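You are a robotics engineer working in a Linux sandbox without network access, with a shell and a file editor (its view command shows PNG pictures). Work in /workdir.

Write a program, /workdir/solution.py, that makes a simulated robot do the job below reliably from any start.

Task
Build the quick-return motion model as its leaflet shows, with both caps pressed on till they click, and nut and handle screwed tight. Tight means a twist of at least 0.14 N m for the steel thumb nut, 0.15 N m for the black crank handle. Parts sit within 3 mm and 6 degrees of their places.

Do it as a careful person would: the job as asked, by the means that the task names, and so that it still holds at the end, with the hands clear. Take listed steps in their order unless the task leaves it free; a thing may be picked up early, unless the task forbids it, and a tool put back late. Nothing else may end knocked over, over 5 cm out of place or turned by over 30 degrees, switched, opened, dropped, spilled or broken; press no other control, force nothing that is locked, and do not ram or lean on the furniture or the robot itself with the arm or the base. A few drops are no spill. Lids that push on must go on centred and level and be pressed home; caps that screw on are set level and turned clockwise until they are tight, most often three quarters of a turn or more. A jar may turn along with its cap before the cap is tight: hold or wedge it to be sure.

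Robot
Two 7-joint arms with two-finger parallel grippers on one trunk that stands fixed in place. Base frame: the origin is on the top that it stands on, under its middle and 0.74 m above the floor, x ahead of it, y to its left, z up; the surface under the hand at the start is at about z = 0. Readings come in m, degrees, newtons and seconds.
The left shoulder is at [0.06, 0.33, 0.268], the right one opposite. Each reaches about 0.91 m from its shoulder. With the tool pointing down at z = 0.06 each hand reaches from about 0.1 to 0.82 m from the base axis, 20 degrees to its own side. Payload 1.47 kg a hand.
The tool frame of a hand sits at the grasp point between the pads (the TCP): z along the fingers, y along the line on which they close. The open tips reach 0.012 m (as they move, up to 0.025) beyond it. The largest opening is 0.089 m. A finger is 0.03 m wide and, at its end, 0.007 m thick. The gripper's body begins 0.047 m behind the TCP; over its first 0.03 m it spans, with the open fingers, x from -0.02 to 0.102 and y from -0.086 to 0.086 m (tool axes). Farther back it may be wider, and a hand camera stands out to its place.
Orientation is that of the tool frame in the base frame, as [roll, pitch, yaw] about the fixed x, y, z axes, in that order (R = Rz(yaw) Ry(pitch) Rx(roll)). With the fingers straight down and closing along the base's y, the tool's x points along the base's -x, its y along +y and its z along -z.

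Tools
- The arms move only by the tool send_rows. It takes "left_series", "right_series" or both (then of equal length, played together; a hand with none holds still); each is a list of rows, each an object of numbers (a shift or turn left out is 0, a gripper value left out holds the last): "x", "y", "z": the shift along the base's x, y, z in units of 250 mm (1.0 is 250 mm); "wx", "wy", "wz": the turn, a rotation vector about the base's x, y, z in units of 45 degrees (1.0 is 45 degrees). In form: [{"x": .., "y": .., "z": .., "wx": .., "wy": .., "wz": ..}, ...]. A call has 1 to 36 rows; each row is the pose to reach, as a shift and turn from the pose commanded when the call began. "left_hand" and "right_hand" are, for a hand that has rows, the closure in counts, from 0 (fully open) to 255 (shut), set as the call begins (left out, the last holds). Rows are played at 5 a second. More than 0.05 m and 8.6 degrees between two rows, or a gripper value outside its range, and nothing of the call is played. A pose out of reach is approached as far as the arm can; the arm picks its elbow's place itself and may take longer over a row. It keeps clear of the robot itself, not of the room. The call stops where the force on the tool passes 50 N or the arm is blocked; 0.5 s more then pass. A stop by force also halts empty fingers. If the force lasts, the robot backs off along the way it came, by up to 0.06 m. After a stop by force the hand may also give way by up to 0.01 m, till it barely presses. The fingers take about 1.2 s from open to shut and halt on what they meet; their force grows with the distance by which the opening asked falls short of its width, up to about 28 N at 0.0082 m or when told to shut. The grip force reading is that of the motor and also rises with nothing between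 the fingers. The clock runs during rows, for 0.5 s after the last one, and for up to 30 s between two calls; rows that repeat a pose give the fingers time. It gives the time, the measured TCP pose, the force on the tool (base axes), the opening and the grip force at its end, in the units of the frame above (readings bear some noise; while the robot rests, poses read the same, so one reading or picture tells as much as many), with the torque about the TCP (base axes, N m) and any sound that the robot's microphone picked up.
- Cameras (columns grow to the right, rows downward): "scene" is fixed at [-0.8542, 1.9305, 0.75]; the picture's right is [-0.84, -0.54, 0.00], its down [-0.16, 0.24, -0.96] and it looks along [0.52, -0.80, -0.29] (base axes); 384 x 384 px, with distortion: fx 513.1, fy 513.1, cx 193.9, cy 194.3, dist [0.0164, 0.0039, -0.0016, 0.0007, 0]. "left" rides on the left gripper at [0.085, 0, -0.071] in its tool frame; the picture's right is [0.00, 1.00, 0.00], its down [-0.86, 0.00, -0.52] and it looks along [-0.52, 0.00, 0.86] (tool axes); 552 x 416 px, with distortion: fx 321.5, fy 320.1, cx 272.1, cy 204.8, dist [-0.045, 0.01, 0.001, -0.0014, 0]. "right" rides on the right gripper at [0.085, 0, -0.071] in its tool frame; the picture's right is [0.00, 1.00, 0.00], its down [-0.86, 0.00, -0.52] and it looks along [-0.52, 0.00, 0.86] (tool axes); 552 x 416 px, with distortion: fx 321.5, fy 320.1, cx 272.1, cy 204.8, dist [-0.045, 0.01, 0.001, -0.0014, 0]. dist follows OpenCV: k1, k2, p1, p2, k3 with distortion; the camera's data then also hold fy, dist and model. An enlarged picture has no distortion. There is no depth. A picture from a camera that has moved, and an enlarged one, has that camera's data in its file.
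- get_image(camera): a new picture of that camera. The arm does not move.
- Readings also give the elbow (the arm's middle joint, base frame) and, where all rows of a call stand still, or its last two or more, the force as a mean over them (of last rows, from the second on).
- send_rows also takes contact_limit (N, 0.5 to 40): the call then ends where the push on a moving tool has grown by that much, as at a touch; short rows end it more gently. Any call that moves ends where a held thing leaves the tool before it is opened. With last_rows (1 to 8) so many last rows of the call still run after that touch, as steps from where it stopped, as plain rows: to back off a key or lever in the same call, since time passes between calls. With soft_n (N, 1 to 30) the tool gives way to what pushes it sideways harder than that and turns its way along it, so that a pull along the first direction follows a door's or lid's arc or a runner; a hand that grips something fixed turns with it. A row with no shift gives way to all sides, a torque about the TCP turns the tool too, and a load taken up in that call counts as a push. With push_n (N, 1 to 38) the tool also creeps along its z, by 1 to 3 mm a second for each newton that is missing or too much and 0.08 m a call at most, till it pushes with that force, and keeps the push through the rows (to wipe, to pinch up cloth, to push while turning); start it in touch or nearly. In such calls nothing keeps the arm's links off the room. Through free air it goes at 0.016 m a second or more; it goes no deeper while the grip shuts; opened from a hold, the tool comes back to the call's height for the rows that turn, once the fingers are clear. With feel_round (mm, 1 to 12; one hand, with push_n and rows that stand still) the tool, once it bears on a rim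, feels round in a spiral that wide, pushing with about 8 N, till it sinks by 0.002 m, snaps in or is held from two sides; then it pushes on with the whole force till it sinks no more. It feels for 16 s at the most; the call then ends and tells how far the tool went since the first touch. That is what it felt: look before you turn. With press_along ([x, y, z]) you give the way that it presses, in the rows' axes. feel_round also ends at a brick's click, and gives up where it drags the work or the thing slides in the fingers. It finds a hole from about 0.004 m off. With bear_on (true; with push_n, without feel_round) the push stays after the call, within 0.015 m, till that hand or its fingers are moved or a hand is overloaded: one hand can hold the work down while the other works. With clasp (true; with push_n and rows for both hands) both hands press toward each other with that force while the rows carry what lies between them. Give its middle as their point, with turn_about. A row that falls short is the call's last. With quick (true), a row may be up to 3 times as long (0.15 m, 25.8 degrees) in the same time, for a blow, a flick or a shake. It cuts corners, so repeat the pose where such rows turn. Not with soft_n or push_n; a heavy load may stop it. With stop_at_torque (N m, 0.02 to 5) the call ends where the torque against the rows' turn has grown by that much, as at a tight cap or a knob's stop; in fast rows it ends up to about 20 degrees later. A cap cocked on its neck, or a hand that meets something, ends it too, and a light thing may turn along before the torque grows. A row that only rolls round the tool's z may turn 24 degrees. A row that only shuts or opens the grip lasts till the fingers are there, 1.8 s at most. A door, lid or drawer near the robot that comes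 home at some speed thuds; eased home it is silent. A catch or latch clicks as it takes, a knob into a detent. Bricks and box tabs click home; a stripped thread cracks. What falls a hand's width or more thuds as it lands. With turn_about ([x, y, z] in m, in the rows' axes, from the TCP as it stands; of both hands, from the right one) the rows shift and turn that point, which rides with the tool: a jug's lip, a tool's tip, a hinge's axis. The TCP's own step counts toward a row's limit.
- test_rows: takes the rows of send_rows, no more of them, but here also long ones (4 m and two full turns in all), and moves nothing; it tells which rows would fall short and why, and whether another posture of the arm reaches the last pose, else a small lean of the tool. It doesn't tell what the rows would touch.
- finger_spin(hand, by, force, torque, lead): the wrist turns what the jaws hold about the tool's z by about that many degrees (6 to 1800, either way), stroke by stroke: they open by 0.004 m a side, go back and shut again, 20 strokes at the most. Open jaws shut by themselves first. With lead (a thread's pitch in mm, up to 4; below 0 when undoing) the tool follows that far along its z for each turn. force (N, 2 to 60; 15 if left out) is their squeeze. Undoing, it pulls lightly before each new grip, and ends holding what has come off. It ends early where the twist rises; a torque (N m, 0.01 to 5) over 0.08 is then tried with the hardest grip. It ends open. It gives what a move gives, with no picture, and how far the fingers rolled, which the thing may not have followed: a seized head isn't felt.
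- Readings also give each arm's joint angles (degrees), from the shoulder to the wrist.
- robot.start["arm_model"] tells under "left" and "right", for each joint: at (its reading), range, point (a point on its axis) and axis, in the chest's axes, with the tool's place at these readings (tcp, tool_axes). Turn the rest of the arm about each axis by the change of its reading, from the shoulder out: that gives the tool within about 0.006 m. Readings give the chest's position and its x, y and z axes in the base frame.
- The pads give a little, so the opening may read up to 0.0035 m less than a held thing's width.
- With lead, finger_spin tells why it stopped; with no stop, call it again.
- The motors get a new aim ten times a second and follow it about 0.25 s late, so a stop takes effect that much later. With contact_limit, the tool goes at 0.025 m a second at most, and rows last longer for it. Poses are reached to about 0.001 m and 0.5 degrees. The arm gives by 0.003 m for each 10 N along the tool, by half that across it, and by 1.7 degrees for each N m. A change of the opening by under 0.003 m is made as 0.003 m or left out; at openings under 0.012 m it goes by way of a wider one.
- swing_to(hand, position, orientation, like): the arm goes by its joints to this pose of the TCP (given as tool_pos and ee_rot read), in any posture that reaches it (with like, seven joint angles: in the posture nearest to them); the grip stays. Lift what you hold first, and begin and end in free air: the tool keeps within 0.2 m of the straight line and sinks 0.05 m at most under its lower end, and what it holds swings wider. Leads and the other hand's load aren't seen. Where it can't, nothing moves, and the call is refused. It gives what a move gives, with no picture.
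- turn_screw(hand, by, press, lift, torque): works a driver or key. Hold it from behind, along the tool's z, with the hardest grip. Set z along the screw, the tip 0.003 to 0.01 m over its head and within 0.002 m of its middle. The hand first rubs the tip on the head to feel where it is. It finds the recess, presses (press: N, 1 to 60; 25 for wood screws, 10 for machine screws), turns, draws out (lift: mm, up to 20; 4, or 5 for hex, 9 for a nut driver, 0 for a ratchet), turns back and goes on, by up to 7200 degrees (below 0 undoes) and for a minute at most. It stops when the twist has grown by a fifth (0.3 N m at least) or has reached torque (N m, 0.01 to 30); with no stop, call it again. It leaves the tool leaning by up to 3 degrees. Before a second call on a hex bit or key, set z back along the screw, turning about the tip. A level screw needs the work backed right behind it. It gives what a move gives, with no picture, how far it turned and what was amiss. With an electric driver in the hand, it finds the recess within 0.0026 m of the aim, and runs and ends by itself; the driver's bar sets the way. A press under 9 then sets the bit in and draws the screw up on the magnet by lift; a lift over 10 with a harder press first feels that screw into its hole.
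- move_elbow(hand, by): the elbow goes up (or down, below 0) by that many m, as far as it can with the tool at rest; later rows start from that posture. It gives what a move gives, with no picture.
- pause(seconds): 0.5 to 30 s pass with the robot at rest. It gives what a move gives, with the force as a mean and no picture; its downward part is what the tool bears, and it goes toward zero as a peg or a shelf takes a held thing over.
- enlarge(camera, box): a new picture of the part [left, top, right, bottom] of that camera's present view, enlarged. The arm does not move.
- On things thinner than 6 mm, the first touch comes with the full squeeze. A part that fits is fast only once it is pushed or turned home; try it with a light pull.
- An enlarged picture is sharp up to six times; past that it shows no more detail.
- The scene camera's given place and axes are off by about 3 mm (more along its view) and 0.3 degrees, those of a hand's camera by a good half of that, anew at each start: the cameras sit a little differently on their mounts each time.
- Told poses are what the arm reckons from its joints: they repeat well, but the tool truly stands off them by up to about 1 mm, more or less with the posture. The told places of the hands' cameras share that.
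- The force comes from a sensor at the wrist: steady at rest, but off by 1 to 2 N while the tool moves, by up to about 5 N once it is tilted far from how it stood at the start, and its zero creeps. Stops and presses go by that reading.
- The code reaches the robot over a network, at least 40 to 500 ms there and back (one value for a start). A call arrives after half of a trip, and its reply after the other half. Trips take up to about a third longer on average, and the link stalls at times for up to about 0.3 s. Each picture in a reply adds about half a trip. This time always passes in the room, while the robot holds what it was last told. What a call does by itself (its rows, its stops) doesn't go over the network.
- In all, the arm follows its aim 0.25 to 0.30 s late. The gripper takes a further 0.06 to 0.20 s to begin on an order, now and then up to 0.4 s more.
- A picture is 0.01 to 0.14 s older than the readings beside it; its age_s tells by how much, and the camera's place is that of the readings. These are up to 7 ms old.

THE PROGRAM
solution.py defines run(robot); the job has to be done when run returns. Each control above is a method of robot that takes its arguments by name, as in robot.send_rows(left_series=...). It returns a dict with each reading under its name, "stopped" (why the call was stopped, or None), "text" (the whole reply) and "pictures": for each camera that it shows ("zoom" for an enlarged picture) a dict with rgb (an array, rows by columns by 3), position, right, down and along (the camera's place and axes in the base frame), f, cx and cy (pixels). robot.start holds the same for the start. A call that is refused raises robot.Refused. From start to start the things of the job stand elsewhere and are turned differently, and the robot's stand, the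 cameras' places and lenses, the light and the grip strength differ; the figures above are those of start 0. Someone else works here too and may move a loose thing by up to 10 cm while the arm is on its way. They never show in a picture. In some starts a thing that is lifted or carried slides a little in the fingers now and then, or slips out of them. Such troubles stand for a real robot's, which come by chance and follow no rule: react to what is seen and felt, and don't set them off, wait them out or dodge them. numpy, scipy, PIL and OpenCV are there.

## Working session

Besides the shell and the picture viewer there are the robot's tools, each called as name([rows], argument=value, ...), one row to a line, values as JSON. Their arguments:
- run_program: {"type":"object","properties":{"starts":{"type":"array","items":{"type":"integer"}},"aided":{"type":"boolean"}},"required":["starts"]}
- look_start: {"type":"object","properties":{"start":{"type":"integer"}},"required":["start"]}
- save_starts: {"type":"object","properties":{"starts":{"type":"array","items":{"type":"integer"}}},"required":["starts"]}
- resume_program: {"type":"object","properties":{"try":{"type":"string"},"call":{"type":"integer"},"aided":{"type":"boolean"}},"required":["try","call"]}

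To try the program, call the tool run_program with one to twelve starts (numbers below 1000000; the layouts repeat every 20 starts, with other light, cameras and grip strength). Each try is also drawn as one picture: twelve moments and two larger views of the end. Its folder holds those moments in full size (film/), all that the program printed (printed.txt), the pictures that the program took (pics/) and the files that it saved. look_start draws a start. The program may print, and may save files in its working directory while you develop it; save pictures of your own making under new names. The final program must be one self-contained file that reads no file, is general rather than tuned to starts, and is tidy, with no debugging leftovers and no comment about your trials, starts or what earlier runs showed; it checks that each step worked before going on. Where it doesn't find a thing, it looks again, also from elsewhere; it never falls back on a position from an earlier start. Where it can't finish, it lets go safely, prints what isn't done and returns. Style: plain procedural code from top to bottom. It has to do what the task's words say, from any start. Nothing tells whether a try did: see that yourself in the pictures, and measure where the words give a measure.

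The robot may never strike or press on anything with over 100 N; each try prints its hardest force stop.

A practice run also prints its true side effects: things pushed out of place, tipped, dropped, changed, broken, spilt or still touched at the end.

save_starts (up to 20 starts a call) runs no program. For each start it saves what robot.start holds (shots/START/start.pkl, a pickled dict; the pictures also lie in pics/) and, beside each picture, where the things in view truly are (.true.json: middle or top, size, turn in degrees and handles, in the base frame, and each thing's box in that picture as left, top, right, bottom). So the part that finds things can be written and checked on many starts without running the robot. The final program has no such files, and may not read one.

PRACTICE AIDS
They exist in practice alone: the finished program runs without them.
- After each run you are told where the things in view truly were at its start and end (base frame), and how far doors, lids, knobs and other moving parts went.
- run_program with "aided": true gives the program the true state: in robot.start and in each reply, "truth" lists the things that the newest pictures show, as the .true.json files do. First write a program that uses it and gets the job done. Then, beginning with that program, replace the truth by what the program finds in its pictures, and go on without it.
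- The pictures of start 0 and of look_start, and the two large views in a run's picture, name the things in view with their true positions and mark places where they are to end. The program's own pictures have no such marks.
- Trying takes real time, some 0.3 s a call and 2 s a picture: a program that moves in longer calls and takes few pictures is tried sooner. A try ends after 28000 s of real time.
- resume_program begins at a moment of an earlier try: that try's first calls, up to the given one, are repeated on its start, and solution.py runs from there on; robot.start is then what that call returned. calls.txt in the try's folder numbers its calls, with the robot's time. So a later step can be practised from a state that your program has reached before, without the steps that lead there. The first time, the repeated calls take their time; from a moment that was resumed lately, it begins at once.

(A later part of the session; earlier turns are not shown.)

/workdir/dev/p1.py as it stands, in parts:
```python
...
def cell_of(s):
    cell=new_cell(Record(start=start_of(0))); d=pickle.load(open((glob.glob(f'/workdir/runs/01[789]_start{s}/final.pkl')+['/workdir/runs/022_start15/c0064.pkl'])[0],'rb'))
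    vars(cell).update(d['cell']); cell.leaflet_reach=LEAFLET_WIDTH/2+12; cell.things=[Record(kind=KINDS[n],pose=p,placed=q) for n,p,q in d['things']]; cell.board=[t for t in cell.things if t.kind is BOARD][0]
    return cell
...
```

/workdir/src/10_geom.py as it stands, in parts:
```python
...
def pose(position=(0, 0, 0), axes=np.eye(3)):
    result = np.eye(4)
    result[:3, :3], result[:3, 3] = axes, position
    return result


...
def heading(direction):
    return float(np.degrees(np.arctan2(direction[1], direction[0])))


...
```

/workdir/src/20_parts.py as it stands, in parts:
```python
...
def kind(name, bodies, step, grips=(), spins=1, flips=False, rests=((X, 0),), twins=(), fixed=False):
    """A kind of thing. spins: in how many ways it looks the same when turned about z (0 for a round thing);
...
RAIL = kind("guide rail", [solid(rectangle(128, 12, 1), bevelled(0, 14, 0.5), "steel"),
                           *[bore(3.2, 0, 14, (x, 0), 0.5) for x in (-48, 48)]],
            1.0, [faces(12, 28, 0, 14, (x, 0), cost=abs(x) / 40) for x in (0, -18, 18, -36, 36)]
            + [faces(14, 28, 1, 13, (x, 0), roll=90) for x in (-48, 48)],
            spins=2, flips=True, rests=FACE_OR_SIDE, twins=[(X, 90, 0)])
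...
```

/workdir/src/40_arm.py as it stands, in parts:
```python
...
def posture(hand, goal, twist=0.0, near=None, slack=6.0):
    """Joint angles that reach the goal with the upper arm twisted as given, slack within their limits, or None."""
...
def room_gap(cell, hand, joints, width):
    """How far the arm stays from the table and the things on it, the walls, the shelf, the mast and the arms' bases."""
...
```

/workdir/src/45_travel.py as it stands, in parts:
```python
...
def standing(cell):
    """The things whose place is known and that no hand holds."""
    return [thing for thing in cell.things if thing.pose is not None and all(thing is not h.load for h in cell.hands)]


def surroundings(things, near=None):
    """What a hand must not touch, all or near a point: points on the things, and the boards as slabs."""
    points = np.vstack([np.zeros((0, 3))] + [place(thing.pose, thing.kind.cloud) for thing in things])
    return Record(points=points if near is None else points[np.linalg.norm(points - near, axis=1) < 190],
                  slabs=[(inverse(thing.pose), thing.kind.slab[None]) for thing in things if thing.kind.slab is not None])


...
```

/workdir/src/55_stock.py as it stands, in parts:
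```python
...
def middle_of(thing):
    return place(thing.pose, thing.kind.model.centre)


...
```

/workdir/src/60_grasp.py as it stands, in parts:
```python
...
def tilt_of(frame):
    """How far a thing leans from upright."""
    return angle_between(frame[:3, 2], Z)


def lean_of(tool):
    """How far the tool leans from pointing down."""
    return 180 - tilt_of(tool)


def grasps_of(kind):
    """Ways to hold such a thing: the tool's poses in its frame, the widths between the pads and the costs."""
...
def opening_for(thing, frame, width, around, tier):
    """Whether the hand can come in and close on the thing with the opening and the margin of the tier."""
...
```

```bash
cd /workdir; cat src/65_handle.py; sed -n 120,227p src/40_arm.py
```

```text
# ---------------------------------------------------------------- picking up and putting down

SHOVE = 26.0


def adjust(cell, hand, goal):
    """A small, exact move by the joints."""
    joints = posture(hand, goal, near=hand.joints, slack=1)
    return joints is not None and follow(cell, hand, [(goal, joints)])


def advance(cell, hand, goal, way, slow, force):
    """Goes along the way till level with the goal, the last slow mm gently, or till the force is met.

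    It tells how much is left.
    """
    def left():
        return (goal[:3, 3] - hand.tool[:3, 3]) @ way

    if left() < slow + 3 or not move(cell, hand, shifted(hand.tool, (left() - slow) * way), 4, contact_limit=force)["stopped"]:
        move(cell, hand, shifted(hand.tool, left() * way), 1, contact_limit=force)
    return left()


def press(cell, hand, force, rows, **options):
    """Pushes straight down with the force for so many rows."""
    return move(cell, hand, hand.tool, rest=rows - 1, push_n=force, press_along=[0, 0, -1], **options)


def bear_down(cell, hand, force):
    """Pushes down with the finger tips and keeps the push, giving way sideways so as to drag nothing along."""
    press(cell, hand, force, 7, soft_n=1.5, bear_on=True)


def let_go(cell, hand, width):
    release(hand)
    set_fingers(cell, hand, width)


def withdraw(cell, hand, distance=HOVER):
    move(cell, hand, hand.tool @ pose((0, 0, -distance)), 12)


def lift_off(cell, hand):
    """Raises the empty hand clear of what it has touched, and opens it."""
    if hand.bearing:
        adjust(cell, hand, shifted(hand.tool, 1.5 * Z))  # a move by the joints takes the push off without dragging
    hand.bearing = False
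    move(cell, hand, shifted(hand.tool, 25 * Z), 5)
    move(cell, hand, hand.tool @ BACK, 15, width=OPEN, rest=2)


def clear_after_slip(cell, thing):
    """Frees the hands after the part has slipped out; it counts as lying where it was last held."""
    if not over_model(standing(cell), middle_of(thing)[None])[0] or middle_of(thing)[2] > 80:
        thing.pose = shifted(thing.pose, -Z * height_over_floor(standing(cell), thing.kind, thing.pose))
    for hand in cell.hands:
        if hand.tool[2, 3] < 110:
            lift_off(cell, hand)
        elif hand.width < OPEN - 5:
            set_fingers(cell, hand, OPEN)


def measure_load(cell, hand):
    """Measures from a picture how the part sits between the fingers.

    One picture tells little about distance, so a part that isn't where it was gripped is taken to have slid down.
    """
    model, width = hand.load.kind.model, round(hand.width)
    points = place(hand.in_hand, hand.load.kind.cloud[::10])
    view = photograph(cell, hand, place(hand.tool, points[np.abs(points[:, 0]) < 80]), 8, 4.5)
    view.camera, view.covers = hand.mount, [(finger_model(width), FINGER_FRAME)]
    for box in hand_boxes(width)[2:8]:
        blank_out(view, box_corners(box), 1)
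    down = unit(-hand.tool[2, :3] * (1, 0, 1))

    def fit_from(guess, reaches, shifts, turns):
        prior = belief(hand.gripped, shifts, turns, np.c_[np.cross(Y, down), Y, down])
        frame = refine(model, guess, [view], reaches, prior=prior)
        return support(model, frame, [view]).edges, frame

    merit, best = fit_from(hand.in_hand, (1.2, 0.6, 0.35, 0.25), (0.6, 0.2, 1.2), (0.7, 1.5, 0.7))
    pads = Z * (finger_tip(width) - 5)
    for drop, pitch in itertools.product((0, 2.5, 5, 9), (-12, 0, 12) if merit < 0.45 else (0,)):
        guess = shifted(turned_about(hand.gripped, pads, turn(Y, pitch)), drop * down)
        other, frame = fit_from(guess, (2.5, 1.2, 0.6, 0.35, 0.25), (0.5 + model.radius / 30, 0.3, 5), (1.5, 8, 1.5))
        if other > merit + 0.05:
            merit, best = other - 0.04, frame
    hand.in_hand = best


def grip(cell, thing, plan):
    """Closes the fingers on the part as planned; tells whether they hold it."""
    hand, model = plan.hand, thing.kind.model
    if not travel(cell, hand, thing.pose @ plan.frame @ BACK, thing.pose @ plan.frame, plan.opening):
        return False
    points = place(thing.pose, thing.kind.cloud[::10])
    view = look(cell, hand, points[np.linalg.norm(points - hand.tool[:3, 3], axis=1) < 110], 10, 4)
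    frame = refine(model, thing.pose, [view], (2.5, 1.2, 0.6, 0.3), prior=belief(thing.pose, (2, 2, 0.4), (1, 1, 2)))
    if support(model, frame, [view]).edges < 0.25:
        return False
    thing.pose, goal = frame, frame @ plan.frame
    set_fingers(cell, hand, plan.opening)
    left = advance(cell, hand, goal, goal[:3, 2], 6, 5) if adjust(cell, hand, goal @ BACK) else HOVER
    if left < 3:
        if abs(hand.force[2]) > 2.5:
            withdraw(cell, hand, 1)
        missed = place(inverse(hand.tool), goal[:3, 3]) * (1, 0, 1)
        set_fingers(cell, hand, 0)
        if -5 < hand.width - plan.width < 2:
            hand.load, hand.grip_width, hand.squeezed = thing, plan.width, hand.width
            hand.in_hand = hand.gripped = pose(missed) @ inverse(plan.frame)
            return True
        set_fingers(cell, hand, plan.opening)
    withdraw(cell, hand)
    set_fingers(cell, hand, OPEN)
    return False


def lift(cell, hand):
    move(cell, hand, shifted(hand.tool, 25 * Z), 3)
    move(cell, hand, shifted(hand.tool, 55 * Z), 12)
    measure_load(cell, hand)


def hand_over(cell, giver, seat):
    """Passes a part that is held by its top and bottom faces to the other hand; tells whether that hand got it."""
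    thing = giver.load
    way = offering(giver, thing.kind, giver.in_hand, giver.grip_width, reach_checker(cell))
    if way is None or not travel(cell, giver, way.tool):
        return False
    release(giver)
    giver.bearing = True
    plan = plan_pick(cell, thing, seat)
    taken = plan is not None and grip(cell, thing, plan)
    giver.bearing = False
    if not taken:
        giver.load = thing
        return False
    set_fingers(cell, giver, giver.grip_width + 30)
    withdraw(cell, giver, 80)
    set_fingers(cell, giver, OPEN)
    lift(cell, plan.hand)
    return True


def shove(cell, thing):
    """Pushes a part that no grasp suits to where it has more room, or topples one on edge; tells whether it could."""
    others, centre = [other for other in standing(cell) if other is not thing], middle_of(thing)
    points, clutter = place(thing.pose, thing.kind.cloud[::3]), clutter_map(cell, others)
    around, floors, options = surroundings(others, centre), floor_under(others, points), []
    on_edge = abs(thing.pose[2, 2]) < 0.5 and np.ptp(points[:, 2]) > 1.4 * np.ptp(thing.kind.cloud[:, 2])
    for angle, hand, side in itertools.product(range(0, 360, 20), cell.hands, (90, -90)):
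        way, local = turn(Z, angle) @ X, (points - centre * (1, 1, 0)) @ turn(Z, angle)
        met = local[np.abs(local[:, 1]) < 17]
        level = met[:, 2].max() - 3.5 if on_edge else floors.max() + 2.5
        first = pose(centre * (1, 1, 0) + (met[:, 0].min() - 16) * way + (level + finger_tip(0)) * Z,
                     pointing_down(angle + side))
        if floor_under(others, points + SHOVE * way).max() <= floors.min():
            rooms = [clutter.query((points + share * SHOVE * way)[:, :2])[0].min() for share in (0, 0.5, 1)]
            merit = min(rooms[2], 25) - 10 * (rooms[1] < rooms[0] - 1) - 5 * wrist_cost(hand, first)
            options.append((merit + 90 * on_edge * abs(way @ thing.pose[:3, 2]), hand, first, way))
    for _, hand, first, way in sorted(options, key=lambda option: -option[0]):
        last = shifted(first, (SHOVE + 9) * way)
        if all(hand_gap(around, tool, 0, 1) > 1.5 and reach(cell, hand, tool, 0) is not None for tool in (first, last)) \
                and travel(cell, hand, first @ BACK, first, 1):
            set_fingers(cell, hand, 0)
            if advance(cell, hand, first, -Z, 6, 5) < 2:
                move(cell, hand, last, 1, contact_limit=6)
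                thing.pose = shifted(thing.pose, way * max((hand.tool - first)[:3, 3] @ way - 9, 0))
                move(cell, hand, shifted(hand.tool, -3 * way), 3)
            lift_off(cell, hand)
            return True
    return False


def put_down(cell, hand):
    """Puts the held part down on a free spot, turned toward upright as far as the hand can; tells whether it could."""
    thing, width, can_reach = hand.load, hand.grip_width, reach_checker(cell)
    spot = free_spot(cell, thing)
    around = surroundings(standing(cell), spot)
    cell.spots.append(spot)
    for tilt in (90, 90, 180) if thing.kind is PIN else (0, 0, 0, 90, 180):
        for alike in thing.kind.alike[::len(thing.kind.alike) // 2] if thing.kind.flips else [np.eye(4)]:
            way = laying(hand, thing.kind, hand.in_hand @ alike, width, tilt, spot, around, can_reach)
            if way is not None and travel(cell, hand, shifted(way.tool, HOVER * Z), way.tool):
                advance(cell, hand, way.tool, -Z, 8, 4)
                let_go(cell, hand, width + 12)
                move(cell, hand, shifted(hand.tool, 8 * Z), 3)
                withdraw(cell, hand)
                set_fingers(cell, hand, OPEN)
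                return True
    return False

def arm_balls(hand, joints):
    """Centres and radii of balls that fill the arm from the shoulder to the gripper, and the tool's pose."""
    tool, points, _ = arm_chain(hand, joints)
    spine = np.array([points[1], points[2], points[3], points[4], points[6], place(tool, (0, 0, -110))])
    centres, index, _ = spread(spine[:-1], spine[1:], 40)
    return centres, np.array([85.0, 80.0, 80.0, 60.0, 52.0])[index], tool


def hand_points(hand, tool, width):
    """Corners of the hand and points of what it holds."""
    points = box_corners(hand_boxes(round(width))).reshape(-1, 3)
    if hand.load is not None:
        points = np.vstack([points, place(hand.in_hand, hand.load.kind.cloud[::25])])
    return place(tool, points)


def room_gap(cell, hand, joints, width):
    """How far the arm stays from the table and the things on it, the walls, the shelf, the mast and the arms' bases."""
    centres, radii, tool = arm_balls(hand, joints)
    extras = hand_points(hand, tool, width)
    points, sizes = np.vstack([centres, extras]), np.r_[radii, np.zeros(len(extras))]
    walls = np.array([[(735, -2e3, -9), (2e3, 2e3, 2e3)], [(-2e3, -2e3, -9), (2e3, cell.wall, 2e3)],
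                      [(490, -2e3, 640), (2e3, 2e3, 2e3)]])
    leaflet = np.array([[(0, -cell.leaflet_reach, 0), (150, cell.leaflet_reach, 300)]])
    gaps = np.min([box_gaps(walls, points), box_gaps(MAST, place(inverse(cell.mast), points)),
                   box_gaps(leaflet, place(inverse(cell.leaflet @ pose(axes=turn(Y, LEAFLET_LEAN))), points)),
                   np.linalg.norm(points - other_hand(cell, hand).points[0], axis=1) - 112], axis=0)
    feet = np.array([arm.points[0] * (1, 1, 0) + (0, 0, z) for arm in cell.hands for z in range(20, 280, 40)])
    own = np.linalg.norm(points[len(centres) - 4:, None] - feet, axis=2).min(1) - 52 - sizes[len(centres) - 4:]
    bar = box_gaps(hand_boxes(round(width)), place(inverse(tool) @ cell.mast, MAST_BAR))
    low = centres[:, 2] - radii < 75
    things = [(box_gaps(thing.kind.model.bounds[None], place(inverse(thing.pose), centres[low])) - radii[low]).min()
              for thing in (standing(cell) if low.any() else ())]
    return min((gaps - sizes).min(), own.min(), bar.min(), (centres[:, 2] - radii).min() - 20, *things)


def arms_gap(hand, joints, other, other_joints):
    """How far the two arms beyond their shoulders, and what they hold, stay from each other."""
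    balls = []
    for arm, angles in ((hand, joints), (other, other_joints)):
        centres, radii, tool = arm_balls(arm, angles)
        extras = hand_points(arm, tool, arm.width)[::3]
        balls.append((np.vstack([centres[3:], extras]), np.r_[np.minimum(radii[3:], 60), np.full(len(extras), 12.0)]))
    (mine, my_radii), (theirs, their_radii) = balls
    return (np.linalg.norm(mine[:, None] - theirs, axis=2) - my_radii[:, None] - their_radii).min()


def is_close(hand, goal):
    return bool(np.linalg.norm((goal - hand.tool)[:3, 3]) < 160 and turn_size(goal[:3, :3] @ hand.tool[:3, :3].T) < 25)


def reach(cell, hand, goal, width, margin=6.0, spare=0.0, stops=()):
    """Joint angles for the goal that keep the margin from the room and let the wrist turn by spare, or None.

    The same posture has to serve at the stops nearby: rows of (tool pose, opening).
    """
    def has_room(joints, opening):
        return (joints is not None and room_gap(cell, hand, joints, opening) > margin
                and not (other.bearing and arms_gap(hand, joints, other, other.joints) < APART))

    if np.linalg.norm(place(goal, (0, 0, -247)) - hand.points[0]) > 720:
        return None
    other = other_hand(cell, hand)
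    for twist in [None] * is_close(hand, goal) + [0, 35, -35, 70, -70]:
        joints = posture(hand, goal, near=hand.joints) if twist is None else posture(hand, goal, twist)
        if joints is None or abs(joints[6]) > 171 - spare or any(np.abs(joints - bad).max() < 8 for bad in hand.shunned):
            continue
        if has_room(joints, width) and all(has_room(posture(hand, stop, near=joints), opening) for stop, opening in stops):
            return joints
    return None


def rows_along(poses, origin):
    """Poses as rows of send_rows: shifts and turns from the origin."""
    rows = []
    for frame in poses:
        shift = (frame[:3, 3] - origin[:3, 3]) / 250
        rotation = Rotation.from_matrix(frame[:3, :3] @ origin[:3, :3].T).as_rotvec(degrees=True) / 45
        rows.append(dict(zip(("x", "y", "z", "wx", "wy", "wz"), map(float, np.r_[shift, rotation]))))
    return rows


def between(first, last, share):
    rotation = Rotation.from_matrix(last[:3, :3] @ first[:3, :3].T).as_rotvec()
    return pose(first[:3, 3] + share * (last[:3, 3] - first[:3, 3]),
                Rotation.from_rotvec(share * rotation).as_matrix() @ first[:3, :3])


def move(cell, hand, goal, step=30.0, width=None, rest=0, **options):
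    """Moves the tool in a straight line, step mm a row; the fingers go to the width as it starts."""
    origin = hand.tool
    count = max(np.linalg.norm(goal[:3, 3] - origin[:3, 3]) / step, turn_size(goal[:3, :3] @ origin[:3, :3].T) / min(step, 7))
    count = int(np.clip(np.ceil(count), 1, 36 - rest))
    rows = rows_along([between(origin, goal, (i + 1) / count) for i in range(count)] + [goal] * rest, origin)
    if width is not None:
        options[hand.name + "_hand"] = int(np.clip(round(255 * (1 - width / OPEN)), 0, 255))
    return take_readings(cell, cell.robot.send_rows(**{hand.name + "_series": rows}, **options))


def set_fingers(cell, hand, width):
    return move(cell, hand, hand.tool, width=width)


def swing(cell, hand, goal, joints):
    angles = Rotation.from_matrix(goal[:3, :3]).as_euler("xyz", degrees=True)
    return take_readings(cell, cell.robot.swing_to(hand=hand.name, position=(goal[:3, 3] / 1000).tolist(),
                                                   orientation=angles.tolist(), like=joints.tolist()))
```

```bash
cd /workdir; cat /tmp/m3 | cut -c1-400; cat src/60_grasp.py; cat dev/q3.py | head -40; sed -n 80,110p dev/mock.py
```

```text
# ---------------------------------------------------------------- choosing grasps

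HOVER, SPARE = 45.0, 20.0
BACK = pose((0, 0, -HOVER))
OPENINGS = ((18, 3.0, 0.0), (11, 1.5, 0.5), (7, 0.3, 1.3))


def tilt_of(frame):
    """How far a thing leans from upright."""
    return angle_between(frame[:3, 2], Z)


def lean_of(tool):
    """How far the tool leans from pointing down."""
    return 180 - tilt_of(tool)


def grasps_of(kind):
    """Ways to hold such a thing: the tool's poses in its frame, the widths between the pads and the costs."""
    if kind.grasps is None:
        sideways = (0,) if kind in (NUT, HANDLE) else (0, -5, 5, -9, 9)
        offsets = np.array(list(itertools.product(sideways, [0], (-2.5, -1, 0.5, 1.5, 2.5, 3.5, 4.5, 6, 8, 11, 14))))
        frames, widths, costs = [], [], []
        for face, side, pitch in itertools.product(kind.grips, (0, 180), range(0, 360, 15)):
            axes = pointing_down(side, pitch)
            spots = (face.spots @ axes)[None] + offsets[:, None] * (1, 1, -1)
            cover = (ramp(np.abs(spots[..., 0]), 15.7, 13.7) * ramp(spots[..., 2], -0.7, -2.7)).mean(1)
            for offset, share in zip(offsets[cover > 0.25], cover[cover > 0.25]):
                frames.append(face.frame @ pose(axes @ (-offset[0], 0, offset[2] - finger_tip(face.width)), axes))
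                widths.append(face.width)
                costs.append(face.cost + 2 * (1 - share) + abs(offset[0]) / 15 + abs(offset[2] - 7) / 30)
        kind.grasps = np.array(frames), np.array(widths), np.array(costs)
    return kind.grasps


def bearing_pose(cell, angle, height):
    """The pose of a hand whose shut fingers stand so high over the slotted arm, beside its pivot."""
    arm = next(thing for thing in cell.things if thing.kind is ARM)
    return pose(place(arm.pose, (24, 0, 8 + finger_tip(0) + height)), pointing_down(heading(arm.pose[:3, 0]) + angle))


def bearing_postures(cell, hand):
    """The joint angles with which the hand can bear on the slotted arm, by the angle that it makes with the arm."""
    postures = {angle: reach(cell, hand, bearing_pose(cell, angle, 0), 0, stops=[(bearing_pose(cell, angle, HOVER), OPEN)])
                for angle in range(0, 360, 45)}
    return {angle: joints for angle, joints in postures.items() if joints is not None}


def steadying(hand, joints, helper, postures):
    """The angle of the helper's bearing posture that leaves most room for the hand's posture, or None."""
    gaps = {angle: arms_gap(hand, joints, helper, bearing) for angle, bearing in postures.items()}
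    return max((angle for angle in gaps if gaps[angle] > APART + 12), default=None,
               key=lambda angle: min(gaps[angle], 90) - abs(postures[angle][6]) / 10)


def reach_checker(cell):
    """A test of whether a hand can work at a pose, which doesn't try poses close to one that it has turned down."""
    refused, bearings = set(), functools.cache(lambda helper: bearing_postures(cell, helper))

    def can_reach(hand, tool, width, seat=None):
        grain, helper = 25 if np.linalg.norm(tool[:2, 3]) > 200 else 4, other_hand(cell, hand)
        key = (hand.name, seat is None, *np.round(tool[:3, 3] / grain), *np.round(tool[:3, :2].ravel() * 8))
        if key not in refused:
            stops = [(shifted(tool, HOVER * Z), width), (tool @ BACK, OPEN if seat is None else width)]
            joints = reach(cell, hand, tool, width, 7, 0 if seat is None else SPARE, stops)
            if joints is None or (seat is not None and seat.hold_down and not helper.bearing
                                  and steadying(hand, joints, helper, bearings(helper)) is None):
                refused.add(key)
        return key not in refused

    return can_reach


def wrist_cost(hand, tool):
    """How awkward the tool's direction is for the arm."""
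    outward = unit((tool[:3, 3] - hand.points[0]) * (1, 1, 0))
    far = np.linalg.norm(place(tool, (0, 0, -247)) - hand.points[0])
    return angle_between(tool[:3, 0] * (1, 1, 0), outward) / 250 + lean_of(tool) / 40 + max(far - 480, 0) / 300


def seating(hand, kind, in_hand, width, seat, around, can_reach):
    """The best way to bring a part that is held like this to its seat, or None.

    It tells how the part is turned (alike) and how far above the seat the fingers have to let go (short).
    """
    tools, opening = [seat.pose @ alike @ inverse(in_hand) for alike in kind.alike], width + seat.release
    best = None
    for cost, number in sorted((wrist_cost(hand, tool), i) for i, tool in enumerate(tools) if lean_of(tool) < seat.lean):
        if best is not None and best.cost < cost + 0.2:
            break
        short = bisect.bisect(range(seat.short + 1), False,
                              key=lambda rise: hand_gap(around, shifted(tools[number], rise * Z), opening, 0.3) > 0.7)
        if short <= seat.short and (best is None or cost + 0.2 * short < best.cost) and \
                can_reach(hand, tools[number], opening, seat):
            best = Record(cost=cost + 0.2 * short, alike=kind.alike[number], short=short)
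    return best


def clutter_map(cell, things):
    """A tree of the points, seen from above, that are taken by the things, the leaflet and the robot's feet."""
    feet = [arc(hand.points[0], 110, 0, 360, 60) for hand in cell.hands] + [arc((0, 0), 100, 0, 360, 60)]
    leaflet = place(cell.leaflet, np.linspace(-1, 1, 80)[:, None] * cell.leaflet_reach * Y)
    return cKDTree(np.vstack([surroundings(things).points[:, :2], leaflet[:, :2], *feet]))


def free_spot(cell, thing):
    """The point near the motion board that has the most room for the thing, away from where it was put in vain."""
    others = [other for other in standing(cell) if other is not thing]
    points = np.array(list(itertools.product(range(230, 461, 10), cell.middle + np.arange(-430, 431, 10), [0])), float)
    points[:, 2] = floor_under(others, points)
    room = clutter_map(cell, others).query(points[:, :2])[0] - (thing.kind.model.radius - 15)
    merit = np.minimum(room, 60) + 5 * np.minimum(room - 20, 0)
    merit -= np.abs(points[:, 1] - cell.middle) / 25 + np.abs(points[:, 0] - 370) / 15
    merit -= sum(40 * (np.linalg.norm(points - spot, axis=1) < 150) for spot in cell.spots[:-1])
    spans = np.array([np.linalg.norm((points - hand.points[0])[:, :2], axis=1) for hand in cell.hands])
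    return points[np.argmax(merit - 1000 * ((points[:, 2] > TRAY_TOP) | (spans.max(0) > 720) | (spans.min(0) < 250)))]


def laying(hand, kind, in_hand, width, tilt, spot, around, can_reach):
    """The best way to put a part that is held like this down on the spot so that it comes to rest at the tilt."""
    outward, ways = unit((spot - hand.points[0]) * (1, 1, 0)), []
    for lean in range(-45, 66, 5):
        axes = pointing_down(0, lean) @ in_hand[:3, :3]
        off = abs(angle_between(axes[:, 2], Z) - tilt)
        if off < 26:
            tool = pose(-pointing_down(0, lean) @ place(in_hand, kind.model.centre), pointing_down(0, lean))
            part = place(tool @ in_hand, kind.cloud)[:, 2].min()
            fingers = place(tool, box_corners(hand_boxes(round(width))))[..., 2].min() + 1.6 * abs(np.sin(np.radians(2 * lean)))
            fall = max(0.0, part - fingers + 1)
            for yaw in heading(outward) + np.arange(-150, 151, 30) if fall < 6 else ():
                turned = pose(spot + Z * (fall - part), turn(Z, yaw)) @ tool
                awkward = angle_between((turned @ in_hand)[:3, 2], -outward) / 120 if tilt else 0
                ways.append(Record(cost=off / 20 + fall / 3 + awkward + wrist_cost(hand, turned), tool=turned))
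    return next((way for way in sorted(ways, key=lambda way: way.cost)[:25]
                 if hand_gap(around, shifted(way.tool, 4 * Z), width + 12, 2) > 1.5 and can_reach(hand, way.tool, width + 12)),
                None)


def offering(hand, kind, in_hand, width, can_reach):
    """The best way to hold a part out by one end, upright, for the other hand to take; or None."""
    if place(in_hand, kind.model.centre)[0] > -30:
        return None
    tools = [pose((x, 0, 200), turn(Z, yaw)) @ alike @ inverse(in_hand)
             for x in (380, 340) for yaw in (0, 20, -20, 40, -40) for alike in kind.alike]
    ways = [Record(cost=angle_between(tool[:3, 2], unit(tool[:3, 3] - hand.points[0]) - hand.outward * Y) / 60, tool=tool)
            for tool in tools]
    return next((way for way in sorted(ways, key=lambda way: way.cost)[:12] if can_reach(hand, way.tool, width)), None)


def opening_for(thing, frame, width, around, tier):
    """Whether the hand can come in and close on the thing with the opening and the margin of the tier."""
    extra, margin, _ = OPENINGS[tier]
    own, tool = place(inverse(frame), thing.kind.cloud), thing.pose @ frame
    return (hand_gap(around, tool, width) > 1.2
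            and all(hand_gap(around, tool @ pose((0, 0, -back)), width + extra, margin) > 1.2 for back in (0, 15, 35))
            and box_gaps(hand_boxes(round(width + 2)), own).min() > 0.2)


def choose_grasp(cell, thing, usable, purpose, can_reach):
    """The cheapest grasp among the usable ones; purpose(hand, in_hand, width) gives what comes of it, or None."""
    frames, widths, costs = grasps_of(thing.kind)
    tools = thing.pose @ frames
    numbers = np.flatnonzero(usable & (tools[:, 2, 2] < -0.35) & (np.abs(tools[:, 2, 1]) < 0.72))
    around = surroundings([other for other in standing(cell) if other is not thing], middle_of(thing))
    options = sorted((costs[i] + wrist_cost(hand, tools[i]) + 0.5 * hand.fumbles, i, side) for i in numbers
                     for side, hand in enumerate(cell.hands)
                     if hand.load is None and not hand.bearing and np.linalg.norm(tools[i, :3, 3] - hand.points[0]) < 820)
    best, least, sequels = None, 0.0, {}
    for cost, i, side in options:
        if best is not None and cost + least > best.cost - 0.1:
            break
        hand, in_hand = cell.hands[side], inverse(frames[i])
        key = (side, *np.round(in_hand[:3, 0 if thing.kind.spins else 2:].ravel(), 2))
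        if sequels.get(key, True) is None or not opening_for(thing, frames[i], widths[i], around, len(OPENINGS) - 1):
            continue
        extra, _, penalty = next(OPENINGS[tier] for tier in range(len(OPENINGS))
                                 if opening_for(thing, frames[i], widths[i], around, tier))
        if (best is None or cost + penalty + least < best.cost) and can_reach(hand, tools[i], widths[i] + extra):
            sequel = sequels[key] = sequels.get(key) or purpose(hand, in_hand, widths[i])
            if sequel is not None and (best is None or cost + penalty + sequel.cost < best.cost):
                least = 0.5 * sequel.cost
                best = Record(cost=cost + penalty + sequel.cost, hand=hand, frame=frames[i], width=widths[i],
                              opening=widths[i] + extra)
    return best


def next_rest(kind, frame):
    """The tilt at which to put a part down that can't go to its seat as it lies."""
    tilt = min(tilt_of(frame), 180 - tilt_of(frame)) if kind.flips else tilt_of(frame)
    return 90 if tilt > 125 or (kind is PIN and tilt > 45) else 0


def plan_pick(cell, thing, seat):
    """A grasp that lets the part go to its seat, or else be put down in a better way, or be handed over."""
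    kind, can_reach = thing.kind, reach_checker(cell)
    others = [other for other in standing(cell) if other is not thing]
    frames, spot, tilt = grasps_of(kind)[0], free_spot(cell, thing), next_rest(kind, thing.pose)
    pitch = np.degrees(np.arccos(np.clip(np.abs(frames[:, 2, 2]) if kind.flips else -frames[:, 2, 2], -1, 1)))
    by_faces = np.abs(frames[:, 2, 1]) > 0.5
    at_seat, at_spot = surroundings(others, seat.pose[:3, 3]), surroundings(others, spot)
    for usable, purpose in (
            (pitch < seat.lean, lambda hand, *held: seating(hand, kind, *held, seat, at_seat, can_reach)),
            (~by_faces & (np.abs(pitch - tilt) < 91), lambda hand, *held: laying(hand, kind, *held, tilt, spot, at_spot, can_reach)),
            (by_faces, lambda hand, *held: offering(hand, kind, *held, can_reach))):
        plan = choose_grasp(cell, thing, usable, purpose, can_reach)
        if plan is not None:
            return plan
    return None
exec(open('/workdir/dev/lib.py').read())
cell=cell_at('036_start63/c0531.pkl'); d=kept('/workdir/runs/036_start63/k0535_insp*'); k=NUT; th=[t for t in cell.things if t.kind is k][0]; th.pose=d.pose
print('leaflet local',place(inverse(cell.leaflet),middle_of(th)),cell.leaflet_reach,[(t.pose[:3,3],heading(t.pose[:3,0])) for t in cell.things if t.kind is TRAY])
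others=[o for o in standing(cell) if o is not th]; around=surroundings(others,middle_of(th)); F,W,C=grasps_of(k); T=th.pose@F
num=np.flatnonzero((T[:,2,2]<-0.35)&(np.abs(T[:,2,1])<0.72)); ok=[i for i in num if opening_for(th,F[i],W[i],around,2)]
print(len(F),len(num),len(ok)); cr=reach_checker(cell); spot=free_spot(cell,th); at=surroundings(others,spot); print(spot)
ok2=[i for i in ok if cr(cell.hands[0],T[i],W[i]+7)]; print(len(ok2))
for i in sorted(ok,key=lambda i:lean_of(T[i]))[:14]:
    q=posture(cell.hands[0],T[i]); print('lean %.0f yaw %.0f pitch %.0f'%(lean_of(T[i]),heading(T[i][:3,0]),lean_of(F[i])),place(T[i],(0,0,finger_tip(W[i]))),i in ok2,None if q is None else round(room_gap(cell,cell.hands[0],q,W[i]+7)),laying(cell.hands[0],k,inverse(F[i]),W[i],0,spot,at,cr) is not None)
import shutil; im=cv2.imread(glob.glob('/workdir/runs/036_start63/s0535_insp*')[0]); im2=cv2.imread(sorted(glob.glob('/workdir/runs/036_start63/s05[45]*_insp*'))[0]); sheet([im,im2],1)
        OUT.append('| '+k.name.split()[-1][:3]); t1=time.time()
        if not fit_part(cell,k,n):
            th=[t for t in cell.things if t.kind is k and not t.placed][0]; OUT.append('FAIL(%.0f at %s)'%(tilt_of(th.pose),middle_of(th).round())); th.pose=seat_of(cell,k,n).pose; th.placed=True
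            for h in cell.hands: h.load=None; h.width=OPEN; h.bearing=False
        if os.environ.get("V"): print(" ".join(OUT[-30:])[-300:],flush=True)
        if time.time()-t1>12: OUT.append('%.0fs'%(time.time()-t1))
    o=[]
    for x in OUT:
        if x not in o[-4:] or x[0]=='|': o.append(x)
    print(s%20,'%.0fs %d'%(time.time()-t,cell.robot.n),' '.join(o),flush=True)
```

```bash
cd /workdir; ps aux | grep mock | head -3; cat /tmp/m3; cat > dev/q4.py <<'E'
__name__='x'; exec(open('/workdir/dev/p1.py').read())
cell=cell_of(14); k=RAIL
th=[t for t in cell.things if t.kind is k and tilt_of(t.pose)>50][0]
print(th.pose.round(2), [h.points[0] for h in cell.hands], cell.mast[:3,3])
for t in cell.things: print(t.kind.name, middle_of(t).round(), round(tilt_of(t.pose)))
others=[o for o in standing(cell) if o is not th]; around=surroundings(others,middle_of(th)); F,W,C=grasps_of(k); T=th.pose@F
num=np.flatnonzero((T[:,2,2]<-0.35)&(np.abs(T[:,2,1])<0.72)); ok=[i for i in num if opening_for(th,F[i],W[i],around,2)]
print(len(F),len(num),len(ok))
seen=set()
for i in sorted(ok,key=lambda i:lean_of(T[i])):
    key=(round(lean_of(T[i])),round(heading(T[i][:3,0])),W[i])
    if key in seen: continue
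    seen.add(key)
    r=[]
    for h in cell.hands:
        qs=[posture(h,T[i],tw) for tw in (0,35,-35,70,-70)]
        r.append([None if q is None else round(room_gap(cell,h,q,W[i]+7)) for q in qs])
    print(key,r)
E
python3 dev/q4.py
```

```text
agent    31745  0.0  0.0   7696  3296 ?        S    09:32   0:00 timeout 250 python3 dev/mock.py 18 19
agent    31808  0.0  0.0   4320  2692 ?        S    09:33   0:00 grep mock
[[  -0.09    0.      1.    167.33]
 [   1.     -0.01    0.09 -295.96]
 [   0.01    1.     -0.      5.04]
 [   0.      0.      0.      1.  ]] [array([ 60. , 330.1, 268. ]), array([  60. , -329.9,  268. ])] [0. 0. 0.]
crank wheel [187. 192.  26.] 9
slotted arm [315. 365.  28.] 6
ram [ 406. -306.   29.] 2
double arrow [ 393. -423.   13.] 0
curved arrow [ 512. -356.   13.] 0
timing pin [385. 227.  25.] 0
slide block [305. 187.  14.] 0
link [ 272. -433.   21.] 0
guide rail [ 318. -229.   15.] 0
guide rail [ 174. -295.    5.] 90
crank handle [460. 135.  15.] 25
push cap [322. 288.  15.] 0
push cap [339. 248.  15.] 0
thumb nut [522. 341.  10.] 46
motion board [312. -40.  29.] 0
parts board [ 358. -355.    4.] 1
wooden rest [ 296. -433.   12.] 1
wooden rest [ 250. -433.   12.] 1
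parts board [356. 274.   4.] 0
pin holder [355. 182.  18.] 0
wooden rest [429. 362.  12.] 0
wooden rest [279. 362.  12.] 0
17116 1768 56
(0, -85, np.int64(14)) [[-17, -17, -44, -17, -99], [None, None, None, None, None]]
(0, 95, np.int64(14)) [[None, -17, -44, -17, -99], [None, None, None, None, None]]
(15, -85, np.int64(14)) [[-29, -24, -60, -24, -91], [None, None, None, None, None]]
(15, 95, np.int64(14)) [[None, -24, -60, -24, -91], [None, None, None, None, None]]
```

```bash
cd /workdir; cat dev/p1.py | head -50; cat dev/lib.py | head -20; grep -n "^14" /tmp/m* 2>/dev/null | cut -c1-400; sed -n 60,137p src/20_parts.py; sed -n 1,119p src/40_arm.py
```

```text
exec(open('/workdir/dev/lib.py').read())
KINDS={k.name:k for k in list(NAMES.values())+[REST,HOLDER]}
def cell_of(s):
    cell=new_cell(Record(start=start_of(0))); d=pickle.load(open((glob.glob(f'/workdir/runs/01[789]_start{s}/final.pkl')+['/workdir/runs/022_start15/c0064.pkl'])[0],'rb'))
    vars(cell).update(d['cell']); cell.leaflet_reach=LEAFLET_WIDTH/2+12; cell.things=[Record(kind=KINDS[n],pose=p,placed=q) for n,p,q in d['things']]; cell.board=[t for t in cell.things if t.kind is BOARD][0]
    return cell
if __name__=='__main__':
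  for s in map(int,sys.argv[1:]):
    cell=cell_of(s); out=[]
    for k,n in STEPS:
        th=[t for t in cell.things if t.kind is k and not t.placed][0]; seat=seat_of(cell,k,n); t=time.time(); p=plan_pick(cell,th,seat)
        if p is None: out.append('%s NONE(%.0f) %.0fs'%(k.name[-5:],tilt_of(th.pose),time.time()-t))
        else:
            w=seating(p.hand,k,inverse(p.frame),p.width,seat,surroundings([o for o in cell.things if o is not th],seat.pose[:3,3]),reach_checker(cell))
            out.append('%s %s%.1f+%d p%.0f %s %.0fs'%(k.name[-5:],p.hand.name[0],p.cost,p.opening-p.width,lean_of(p.frame),'LAY(%.0f)'%tilt_of(th.pose) if w is None else 's%d'%w.short,time.time()-t))
        th.pose=seat.pose; th.placed=True
    print(s,' | '.join(out))
import glob,pickle,json,sys,time
for f in sorted(glob.glob('/workdir/src/*.py')): exec(compile(open(f).read(),f,'exec'))
def start_of(s): return pickle.load(open(f'/workdir/shots/{s}/start.pkl','rb'))
def truth_of(s):
    seen={}
    for c in ['scene','left','right']:
        for t in json.load(open(f'/workdir/shots/{s%20}/pics/000_{c}.true.json'))['things']: seen[(t['name'],tuple(t['centre']))]=t
    return list(seen.values())
np.set_printoptions(precision=2,suppress=True,linewidth=200)
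def draw(view,items,k=1,others=(),im=None):
    if im is None: im=cv2.resize(np.clip(view.rgb[:,:,::-1],0,255).astype(np.uint8),None,fx=k,fy=k,interpolation=cv2.INTER_CUBIC)
    for model,T in items:
        idx,out=edges_in_view(model,T,view,others,most=3000)
        px=(project(view,place(T,model.edge[idx]))[0]+0.5)*k-0.5
        for p,o in zip(px,out): cv2.circle(im,(int(round(p[0]*16)),int(round(p[1]*16))),12,(0,0,255) if o else (0,255,0),-1,cv2.LINE_AA,4)
    return im
def sheet(ims,cols=2,out='/workdir/v/a.png',k=1):
    H=max(i.shape[0] for i in ims); W=max(i.shape[1] for i in ims)
    ims=[cv2.copyMakeBorder(i,0,H-i.shape[0],0,W-i.shape[1],0) for i in ims]
    while len(ims)%cols: ims=ims+[np.zeros_like(ims[0])]
/tmp/m2:5:14 23s 158 | whe l2.7p15 | pin l0.7 | arm l1.0 | blo l2.7 | rai r1.2 | rai shove False [0. 0. 0.] FAIL(90 at [ 174. -295.    5.]) | ram r1.0 | lin r1.7p15 | cap r1.5 | cap l0.7 | han | nut l2.7p30 lay 5 r0.3 | arr r1.1 | arr r1.7
/tmp/m8.txt:5:14 16s 171 | whe r2.0 | pin l0.7 | arm l1.0 | blo l2.7 | rai r1.2 | rai l3.0p90 r1.7 [gap 130 -16 set_fingers [406.  55. 207.] l90 [ 16.  -6.   0. 163. 128.  75. -72.]] | ram r1.0 | lin r1.7p15 | cap l0.8 | cap r1.4 | han r1.5 | nut l2.7p30 lay 10 r0.3 | arr r1.1 | arr r1.8
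def faces(width, length, bottom, top, at=(0, 0), angle=0.0, cost=0.0, roll=0.0):
    """Two opposite faces that the fingers can take; they run along the x axis of the frame."""
    spots = np.meshgrid(np.linspace(-length / 2, length / 2, 7), [0], np.linspace(-0.45, 0.45, 9) * (top - bottom))
    return Record(frame=pose((*at, (bottom + top) / 2), turn(Z, angle) @ turn(X, roll)), width=width, length=length,
                  cost=cost, spots=np.reshape(spots, (3, -1)).T)


def round_faces(radius, bottom, top):
    return [faces(2 * radius, 0, bottom, top, angle=angle) for angle in range(0, 180, 15)]


def kind(name, bodies, step, grips=(), spins=1, flips=False, rests=((X, 0),), twins=(), fixed=False):
    """A kind of thing. spins: in how many ways it looks the same when turned about z (0 for a round thing);
    flips: it is the same upside down; rests: the turns that lay it on a side on which it can rest;
    twins: the turns, with shifts along x, after which it has nearly the same outline."""
    model = shape(bodies, step)
    turns = [turn(Z, 360 / (spins or 24) * i) for i in range(spins or 24)]
    turns += [turn(X, 180) @ rotation for rotation in turns if flips]
    points = np.vstack([model.edge[model.crease], model.skin])
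    slab = np.array([model.bounds[0], (*model.bounds[1, :2], bodies[0].profile[-1, 1])]) if model.radius > 150 else None
    if slab is not None:
        points = points[(points[:, 2] > slab[1, 2] + 0.1) | (np.arange(len(points)) < model.crease.sum())]
    cloud = points[np.unique(np.floor(points / 1.6), axis=0, return_index=True)[1]]
    return Record(name=name, model=model, grips=grips, spins=spins, flips=flips, fixed=fixed, slab=slab, cloud=cloud,
                  rests=[turn(*rest) for rest in rests], grasps=None,
                  twins=[shifted(turned_about(np.eye(4), model.centre, turn(axis, angle)), x * X) for axis, angle, x in twins],
                  alike=[turned_about(np.eye(4), model.centre * flips, rotation) for rotation in turns])


FACE_OR_SIDE, EITHER_FACE, ANY_WAY = ((X, 0), (X, 90)), ((X, 0), (X, 180)), ((X, 0), (X, 90), (X, 180))
BOARD = kind("motion board", board_bodies(), 1.5, fixed=True)
TRAY = kind("parts board", [solid(rectangle(260, 320), [(0, 0), (0, TRAY_TOP - 0.8), (-0.8, TRAY_TOP)], "sky")], 3.0, spins=2, fixed=True)
REST = kind("wooden rest", [solid(rectangle(28, 8), [(0, 0), (0, 10)], "wood")], 1.0, spins=2, fixed=True)
HOLDER = kind("pin holder", [solid(None, [(8, 0), (8, 19)], "wood"), bore(3.5, 0, 19)], 1.0, spins=0, fixed=True)
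TRAY_FITTINGS = ([(HOLDER, (92, -1.7)), (REST, (-87.3, 73.3)), (REST, (-87.3, -76.7))],
                 [(REST, (78, -62)), (REST, (78, -108))])
LEAFLET_WIDTH, LEAFLET_LEAN = 420.0, 27.0
WHEEL = kind("crank wheel", wheel_bodies(), 1.5, [faces(24, 22, 8, 18, (CRANK / 2, 0))], rests=EITHER_FACE)
PIN = kind("timing pin", [solid(None, [(8, 19), (8, 34), (7, 35)], "orange"),
                          solid(None, [(1.8, 0), (3, 1.2), (3, 19)], "steel", ends=(-1, -1))],
           0.7, round_faces(8, 19, 34), spins=0, rests=ANY_WAY)
ARM = kind("slotted arm", arm_bodies(), 1.5,
           [faces(35, 28, 0, 8, (x, 0), cost=cost) for x, cost in ((100, 0), (84, 0.1), (116, 0.2))]
           + [faces(20, 28, 0, 8, (x, 0), cost=cost) for x, cost in ((38, 0.6), (162, 0.9))],
           rests=EITHER_FACE, twins=[(Z, 180, 0), (Z, 180, 4.6), (Z, 180, -4.6), (Z, 0, 4.6), (Z, 0, -4.6)])
BLOCK = kind("slide block", block_bodies(), 0.7, [faces(20, 19, 1.5, 8.5, angle=a) for a in (0, 90)],
             spins=4, flips=True, rests=FACE_OR_SIDE)
RAIL = kind("guide rail", [solid(rectangle(128, 12, 1), bevelled(0, 14, 0.5), "steel"),
                           *[bore(3.2, 0, 14, (x, 0), 0.5) for x in (-48, 48)]],
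            1.0, [faces(12, 28, 0, 14, (x, 0), cost=abs(x) / 40) for x in (0, -18, 18, -36, 36)]
            + [faces(14, 28, 1, 13, (x, 0), roll=90) for x in (-48, 48)],
            spins=2, flips=True, rests=FACE_OR_SIDE, twins=[(X, 90, 0)])
RAM = kind("ram", [solid(rectangle(44, 26), [(-0.3, 0), (0, 0.3), (0, 29.2), (-0.8, 30)], "green"), peg(3, 30, 44)],
           1.0, [faces(26, 28, 14, 29), faces(44, 25, 14, 29, angle=90, cost=0.3)], spins=2,
           rests=((X, 0), (X, 90), (Y, 90)))
LINK = kind("link", [solid(rectangle(93, 18, 9), bevelled(0, 6, 0.4), "black"),
                     *[bore(3.3, 0, 6, (x, 0), 0.4) for x in (-LINK_LENGTH / 2, LINK_LENGTH / 2)]],
            1.0, [faces(18, 28, 0, 6, (x, 0), cost=abs(x) / 20) for x in (0, -4, 4, -14, 14)], spins=2, flips=True,
            rests=FACE_OR_SIDE)
CAP = kind("push cap", [solid(None, [(7.5, 0), (8, 0.5), (8, 11.5), (6.5, 13)], "white"),
                        solid(None, [(3.7, 0), (3.1, 0.6), (3.1, 9)], None, ends=(-1, -1), hole=True)],
           0.7, round_faces(8, 0.5, 11.5), spins=0, rests=ANY_WAY, twins=[(X, 180, 0)])
NUT = kind("thumb nut", [solid(None, bevelled(3, 13, 0.3, 10.7), "steel"),
                         solid(None, [(7, 0), (7.5, 0.5), (7.5, 3)], "steel", ends=(-1, -1)), bore(3.3, 0, 13, bevel=0.7)],
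           0.7, round_faces(10.7, 3, 13), spins=0, rests=ANY_WAY, twins=[(X, 180, 0)])
HANDLE = kind("crank handle", [solid(None, [(12.6, 0), (12.9, 0.3), (12.9, 10.8), (12.4, 11.1), (12.4, 19), (9.4, 22)],
                                     "black"),
                               solid(None, [(3.9, 0), (3.3, 0.6), (3.3, 12)], None, ends=(-1, -1), hole=True)],
              0.7, round_faces(12.9, 0.5, 19), spins=0, rests=ANY_WAY, twins=[(X, 180, 0)])
DOUBLE_ARROW = kind("double arrow", double_arrow_bodies(), 1.0,
                    [faces(13, 28, 0, 12, (x, 0), cost=abs(x) / 30) for x in (0, -8, 8, -14, 14)]
                    + [faces(13, 10, 0, 12, (x, 0), cost=1.5) for x in (-21, -17, 17, 21)], spins=2, flips=True,
                    rests=FACE_OR_SIDE)
CURVED_ARROW = kind("curved arrow", curved_arrow_bodies(), 1.0,
                    [faces(14.6, 28, 0, 12, polar(63.2, a), a + 90, abs(a + 100) / 40) for a in range(-120, -85, 5)],
                    rests=(*ANY_WAY, (X, -90)))




# ---------------------------------------------------------------- the arms and the room

OPEN, APART = 88.9, 24.0
LENS = np.array([85.0, 0.0, -70.5])
SIGHT = unit([-0.517, 0.0, 0.856])
MAST = np.array([[(-110, -50, -9), (50, 50, 52)], [(-110, -38, 52), (38, 38, 91)], [(-110, -22, 91), (69, 22, 105)],
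                 [(-220, -25, 105), (12, 25, 900)]], float)
MAST_BAR = np.array(list(itertools.product((17, 30, 43, 56, 69), range(-22, 23, 11), (91, 105))), float)
CORNERS = np.array(list(itertools.product((False, True), repeat=3)))


class Slip(Exception):
    """A part has left the fingers unasked."""


def pointing_down(yaw, lean=0.0):
    """Tool axes with the camera on the side given by yaw; a positive lean turns the camera's view downward."""
    return turn(Z, yaw) @ turn(Y, -lean) @ np.diag([1.0, -1.0, -1.0])


def finger_tip(width):
    """How far the finger tips reach beyond the tool point at this opening."""
    return np.sqrt(55.0 ** 2 - (width / 2 - 9) ** 2) - 29.5


@functools.cache
def hand_boxes(width):
    """The hand as boxes (low corner, high corner) in the tool's frame; the first two are the pads."""
    tip, gap = finger_tip(width), width / 2
    finger = [[(-15.5, gap, tip - 40), (15.5, gap + 7, tip)],
              [(-8, gap + 7, tip - 42), (8, gap + 14, tip - 9)],
              [(-14, gap, tip - 55), (14, gap + 22, tip - 39)],
              [(-7, 30, -88), (7, 54 + 0.38 * width, tip - 52)]]
    boxes = [np.sort(np.array(box, float) * (1, side, 1), axis=0) for box in finger for side in (1, -1)]
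    return np.array(boxes + [[(-25, -52, -80), (25, 52, -46)], [(-38, -52, -175), (38, 52, -80)],
                             [(-56, -17, -119), (-28, 17, -81)], [(76, -13, -99), (112, 13, -63)],
                             [(30, -6, -124), (80, 6, -86)]])


def box_corners(boxes):
    return np.where(CORNERS, boxes[..., 1:, :], boxes[..., :1, :])


def box_gaps(boxes, points):
    """The distance from each point to the nearest box; negative inside one."""
    beyond = np.maximum(boxes[:, None, 0] - points, points - boxes[:, None, 1])
    return (np.linalg.norm(np.maximum(beyond, 0), axis=2) + np.minimum(beyond.max(2), 0)).min(0)


def new_hand(name, start):
    chain, chest = start["arm_model"][name], np.array(start["chest position"]) * 1000
    return Record(name=name, zero=np.array(chain["at"]), limits=np.array(chain["range"]), axes=unit(chain["axis"]),
                  points=np.array(chain["point"]) * 1000 + chest, outward=1 if name == "left" else -1,
                  home=pose(np.array(chain["tcp"]) * 1000 + chest,
                            Rotation.from_matrix(np.transpose(chain["tool_axes"])).as_matrix()),
                  focal=start["pictures"][name]["f"],
                  centre=(start["pictures"][name]["cx"], start["pictures"][name]["cy"]), load=None, tint=np.ones(3),
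                  calibrated=False, bearing=False, shunned=[], fumbles=0,
                  mount=pose(LENS, np.c_[Y, np.cross(SIGHT, Y), SIGHT]))


def other_hand(cell, hand):
    return cell.hands[hand is cell.hands[0]]


def release(hand):
    """Counts the held part as left where it is."""
    if hand.load is not None:
        hand.load.pose, hand.load = hand.tool @ hand.in_hand, None


def take_readings(cell, reply):
    for hand in cell.hands:
        hand.tool = pose(np.array(reply[hand.name + "_tool_pos"]) * 1000,
                         Rotation.from_euler("xyz", reply[hand.name + "_ee_rot"], degrees=True).as_matrix())
        hand.joints = np.array(reply[hand.name + "_joint angles"])
        hand.width = reply[hand.name + "_gripper_width"] * 1000
        hand.force = np.array(reply[hand.name + "_contact_force"])
        hand.moment = np.array(reply[hand.name + "_moment"])
    cell.heard += str(reply.get("heard", ""))
    for hand in cell.hands:
        if hand.load is not None and abs(hand.width - hand.squeezed) > 4:
            thing = hand.load
            release(hand)
            raise Slip(thing)
    return reply


def arm_chain(hand, joints):
    """The tool's pose, and a point on and the direction of each joint's axis."""
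    links = np.tile(np.eye(4), (7, 1, 1))
    links[:, :3, :3] = turn(hand.axes, joints - hand.zero)
    links[:, :3, 3] = hand.points - np.einsum("kij,kj->ki", links[:, :3, :3], hand.points)
    links = np.array(list(itertools.accumulate(links, np.matmul)))
    return (links[-1] @ hand.home, np.einsum("kij,kj->ki", links[:, :3, :3], hand.points) + links[:, :3, 3],
            np.einsum("kij,kj->ki", links[:, :3, :3], hand.axes))


def posture(hand, goal, twist=0.0, near=None, slack=6.0):
    """Joint angles that reach the goal with the upper arm twisted as given, slack within their limits, or None."""
    if near is None:
        bearing = -hand.outward * heading(place(goal, (0, 0, -247)) - hand.points[0])
        roll = bearing + hand.outward * heading(goal[:3, 0] - goal[:3, 2] * goal[2, 0])
        near = np.array([bearing - 0.8 * twist, 0, twist, 110, 0, 70, roll])
    joints, moving = np.array(near, float), [0, 1, 3, 4, 5, 6]
    for _ in range(16):
        tool, points, axes = arm_chain(hand, joints)
        miss = np.append(goal[:3, 3] - tool[:3, 3], 300 * cv2.Rodrigues(goal[:3, :3] @ tool[:3, :3].T)[0])
        if np.linalg.norm(miss) < 0.3:
            joints = (joints + 180) % 360 - 180
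            room = np.minimum(joints - hand.limits[:, 0], hand.limits[:, 1] - joints)
            return joints if room.min() > slack else None
        effect = np.vstack([np.einsum("kij,kj->ik", cross_matrix(axes), tool[:3, 3] - points), 300 * axes.T])[:, moving]
        step = np.degrees(np.linalg.solve(effect.T @ effect + 60 * np.eye(6), effect.T @ miss))
        joints[moving] += step / max(1, np.abs(step).max() / 25)
    return None
```

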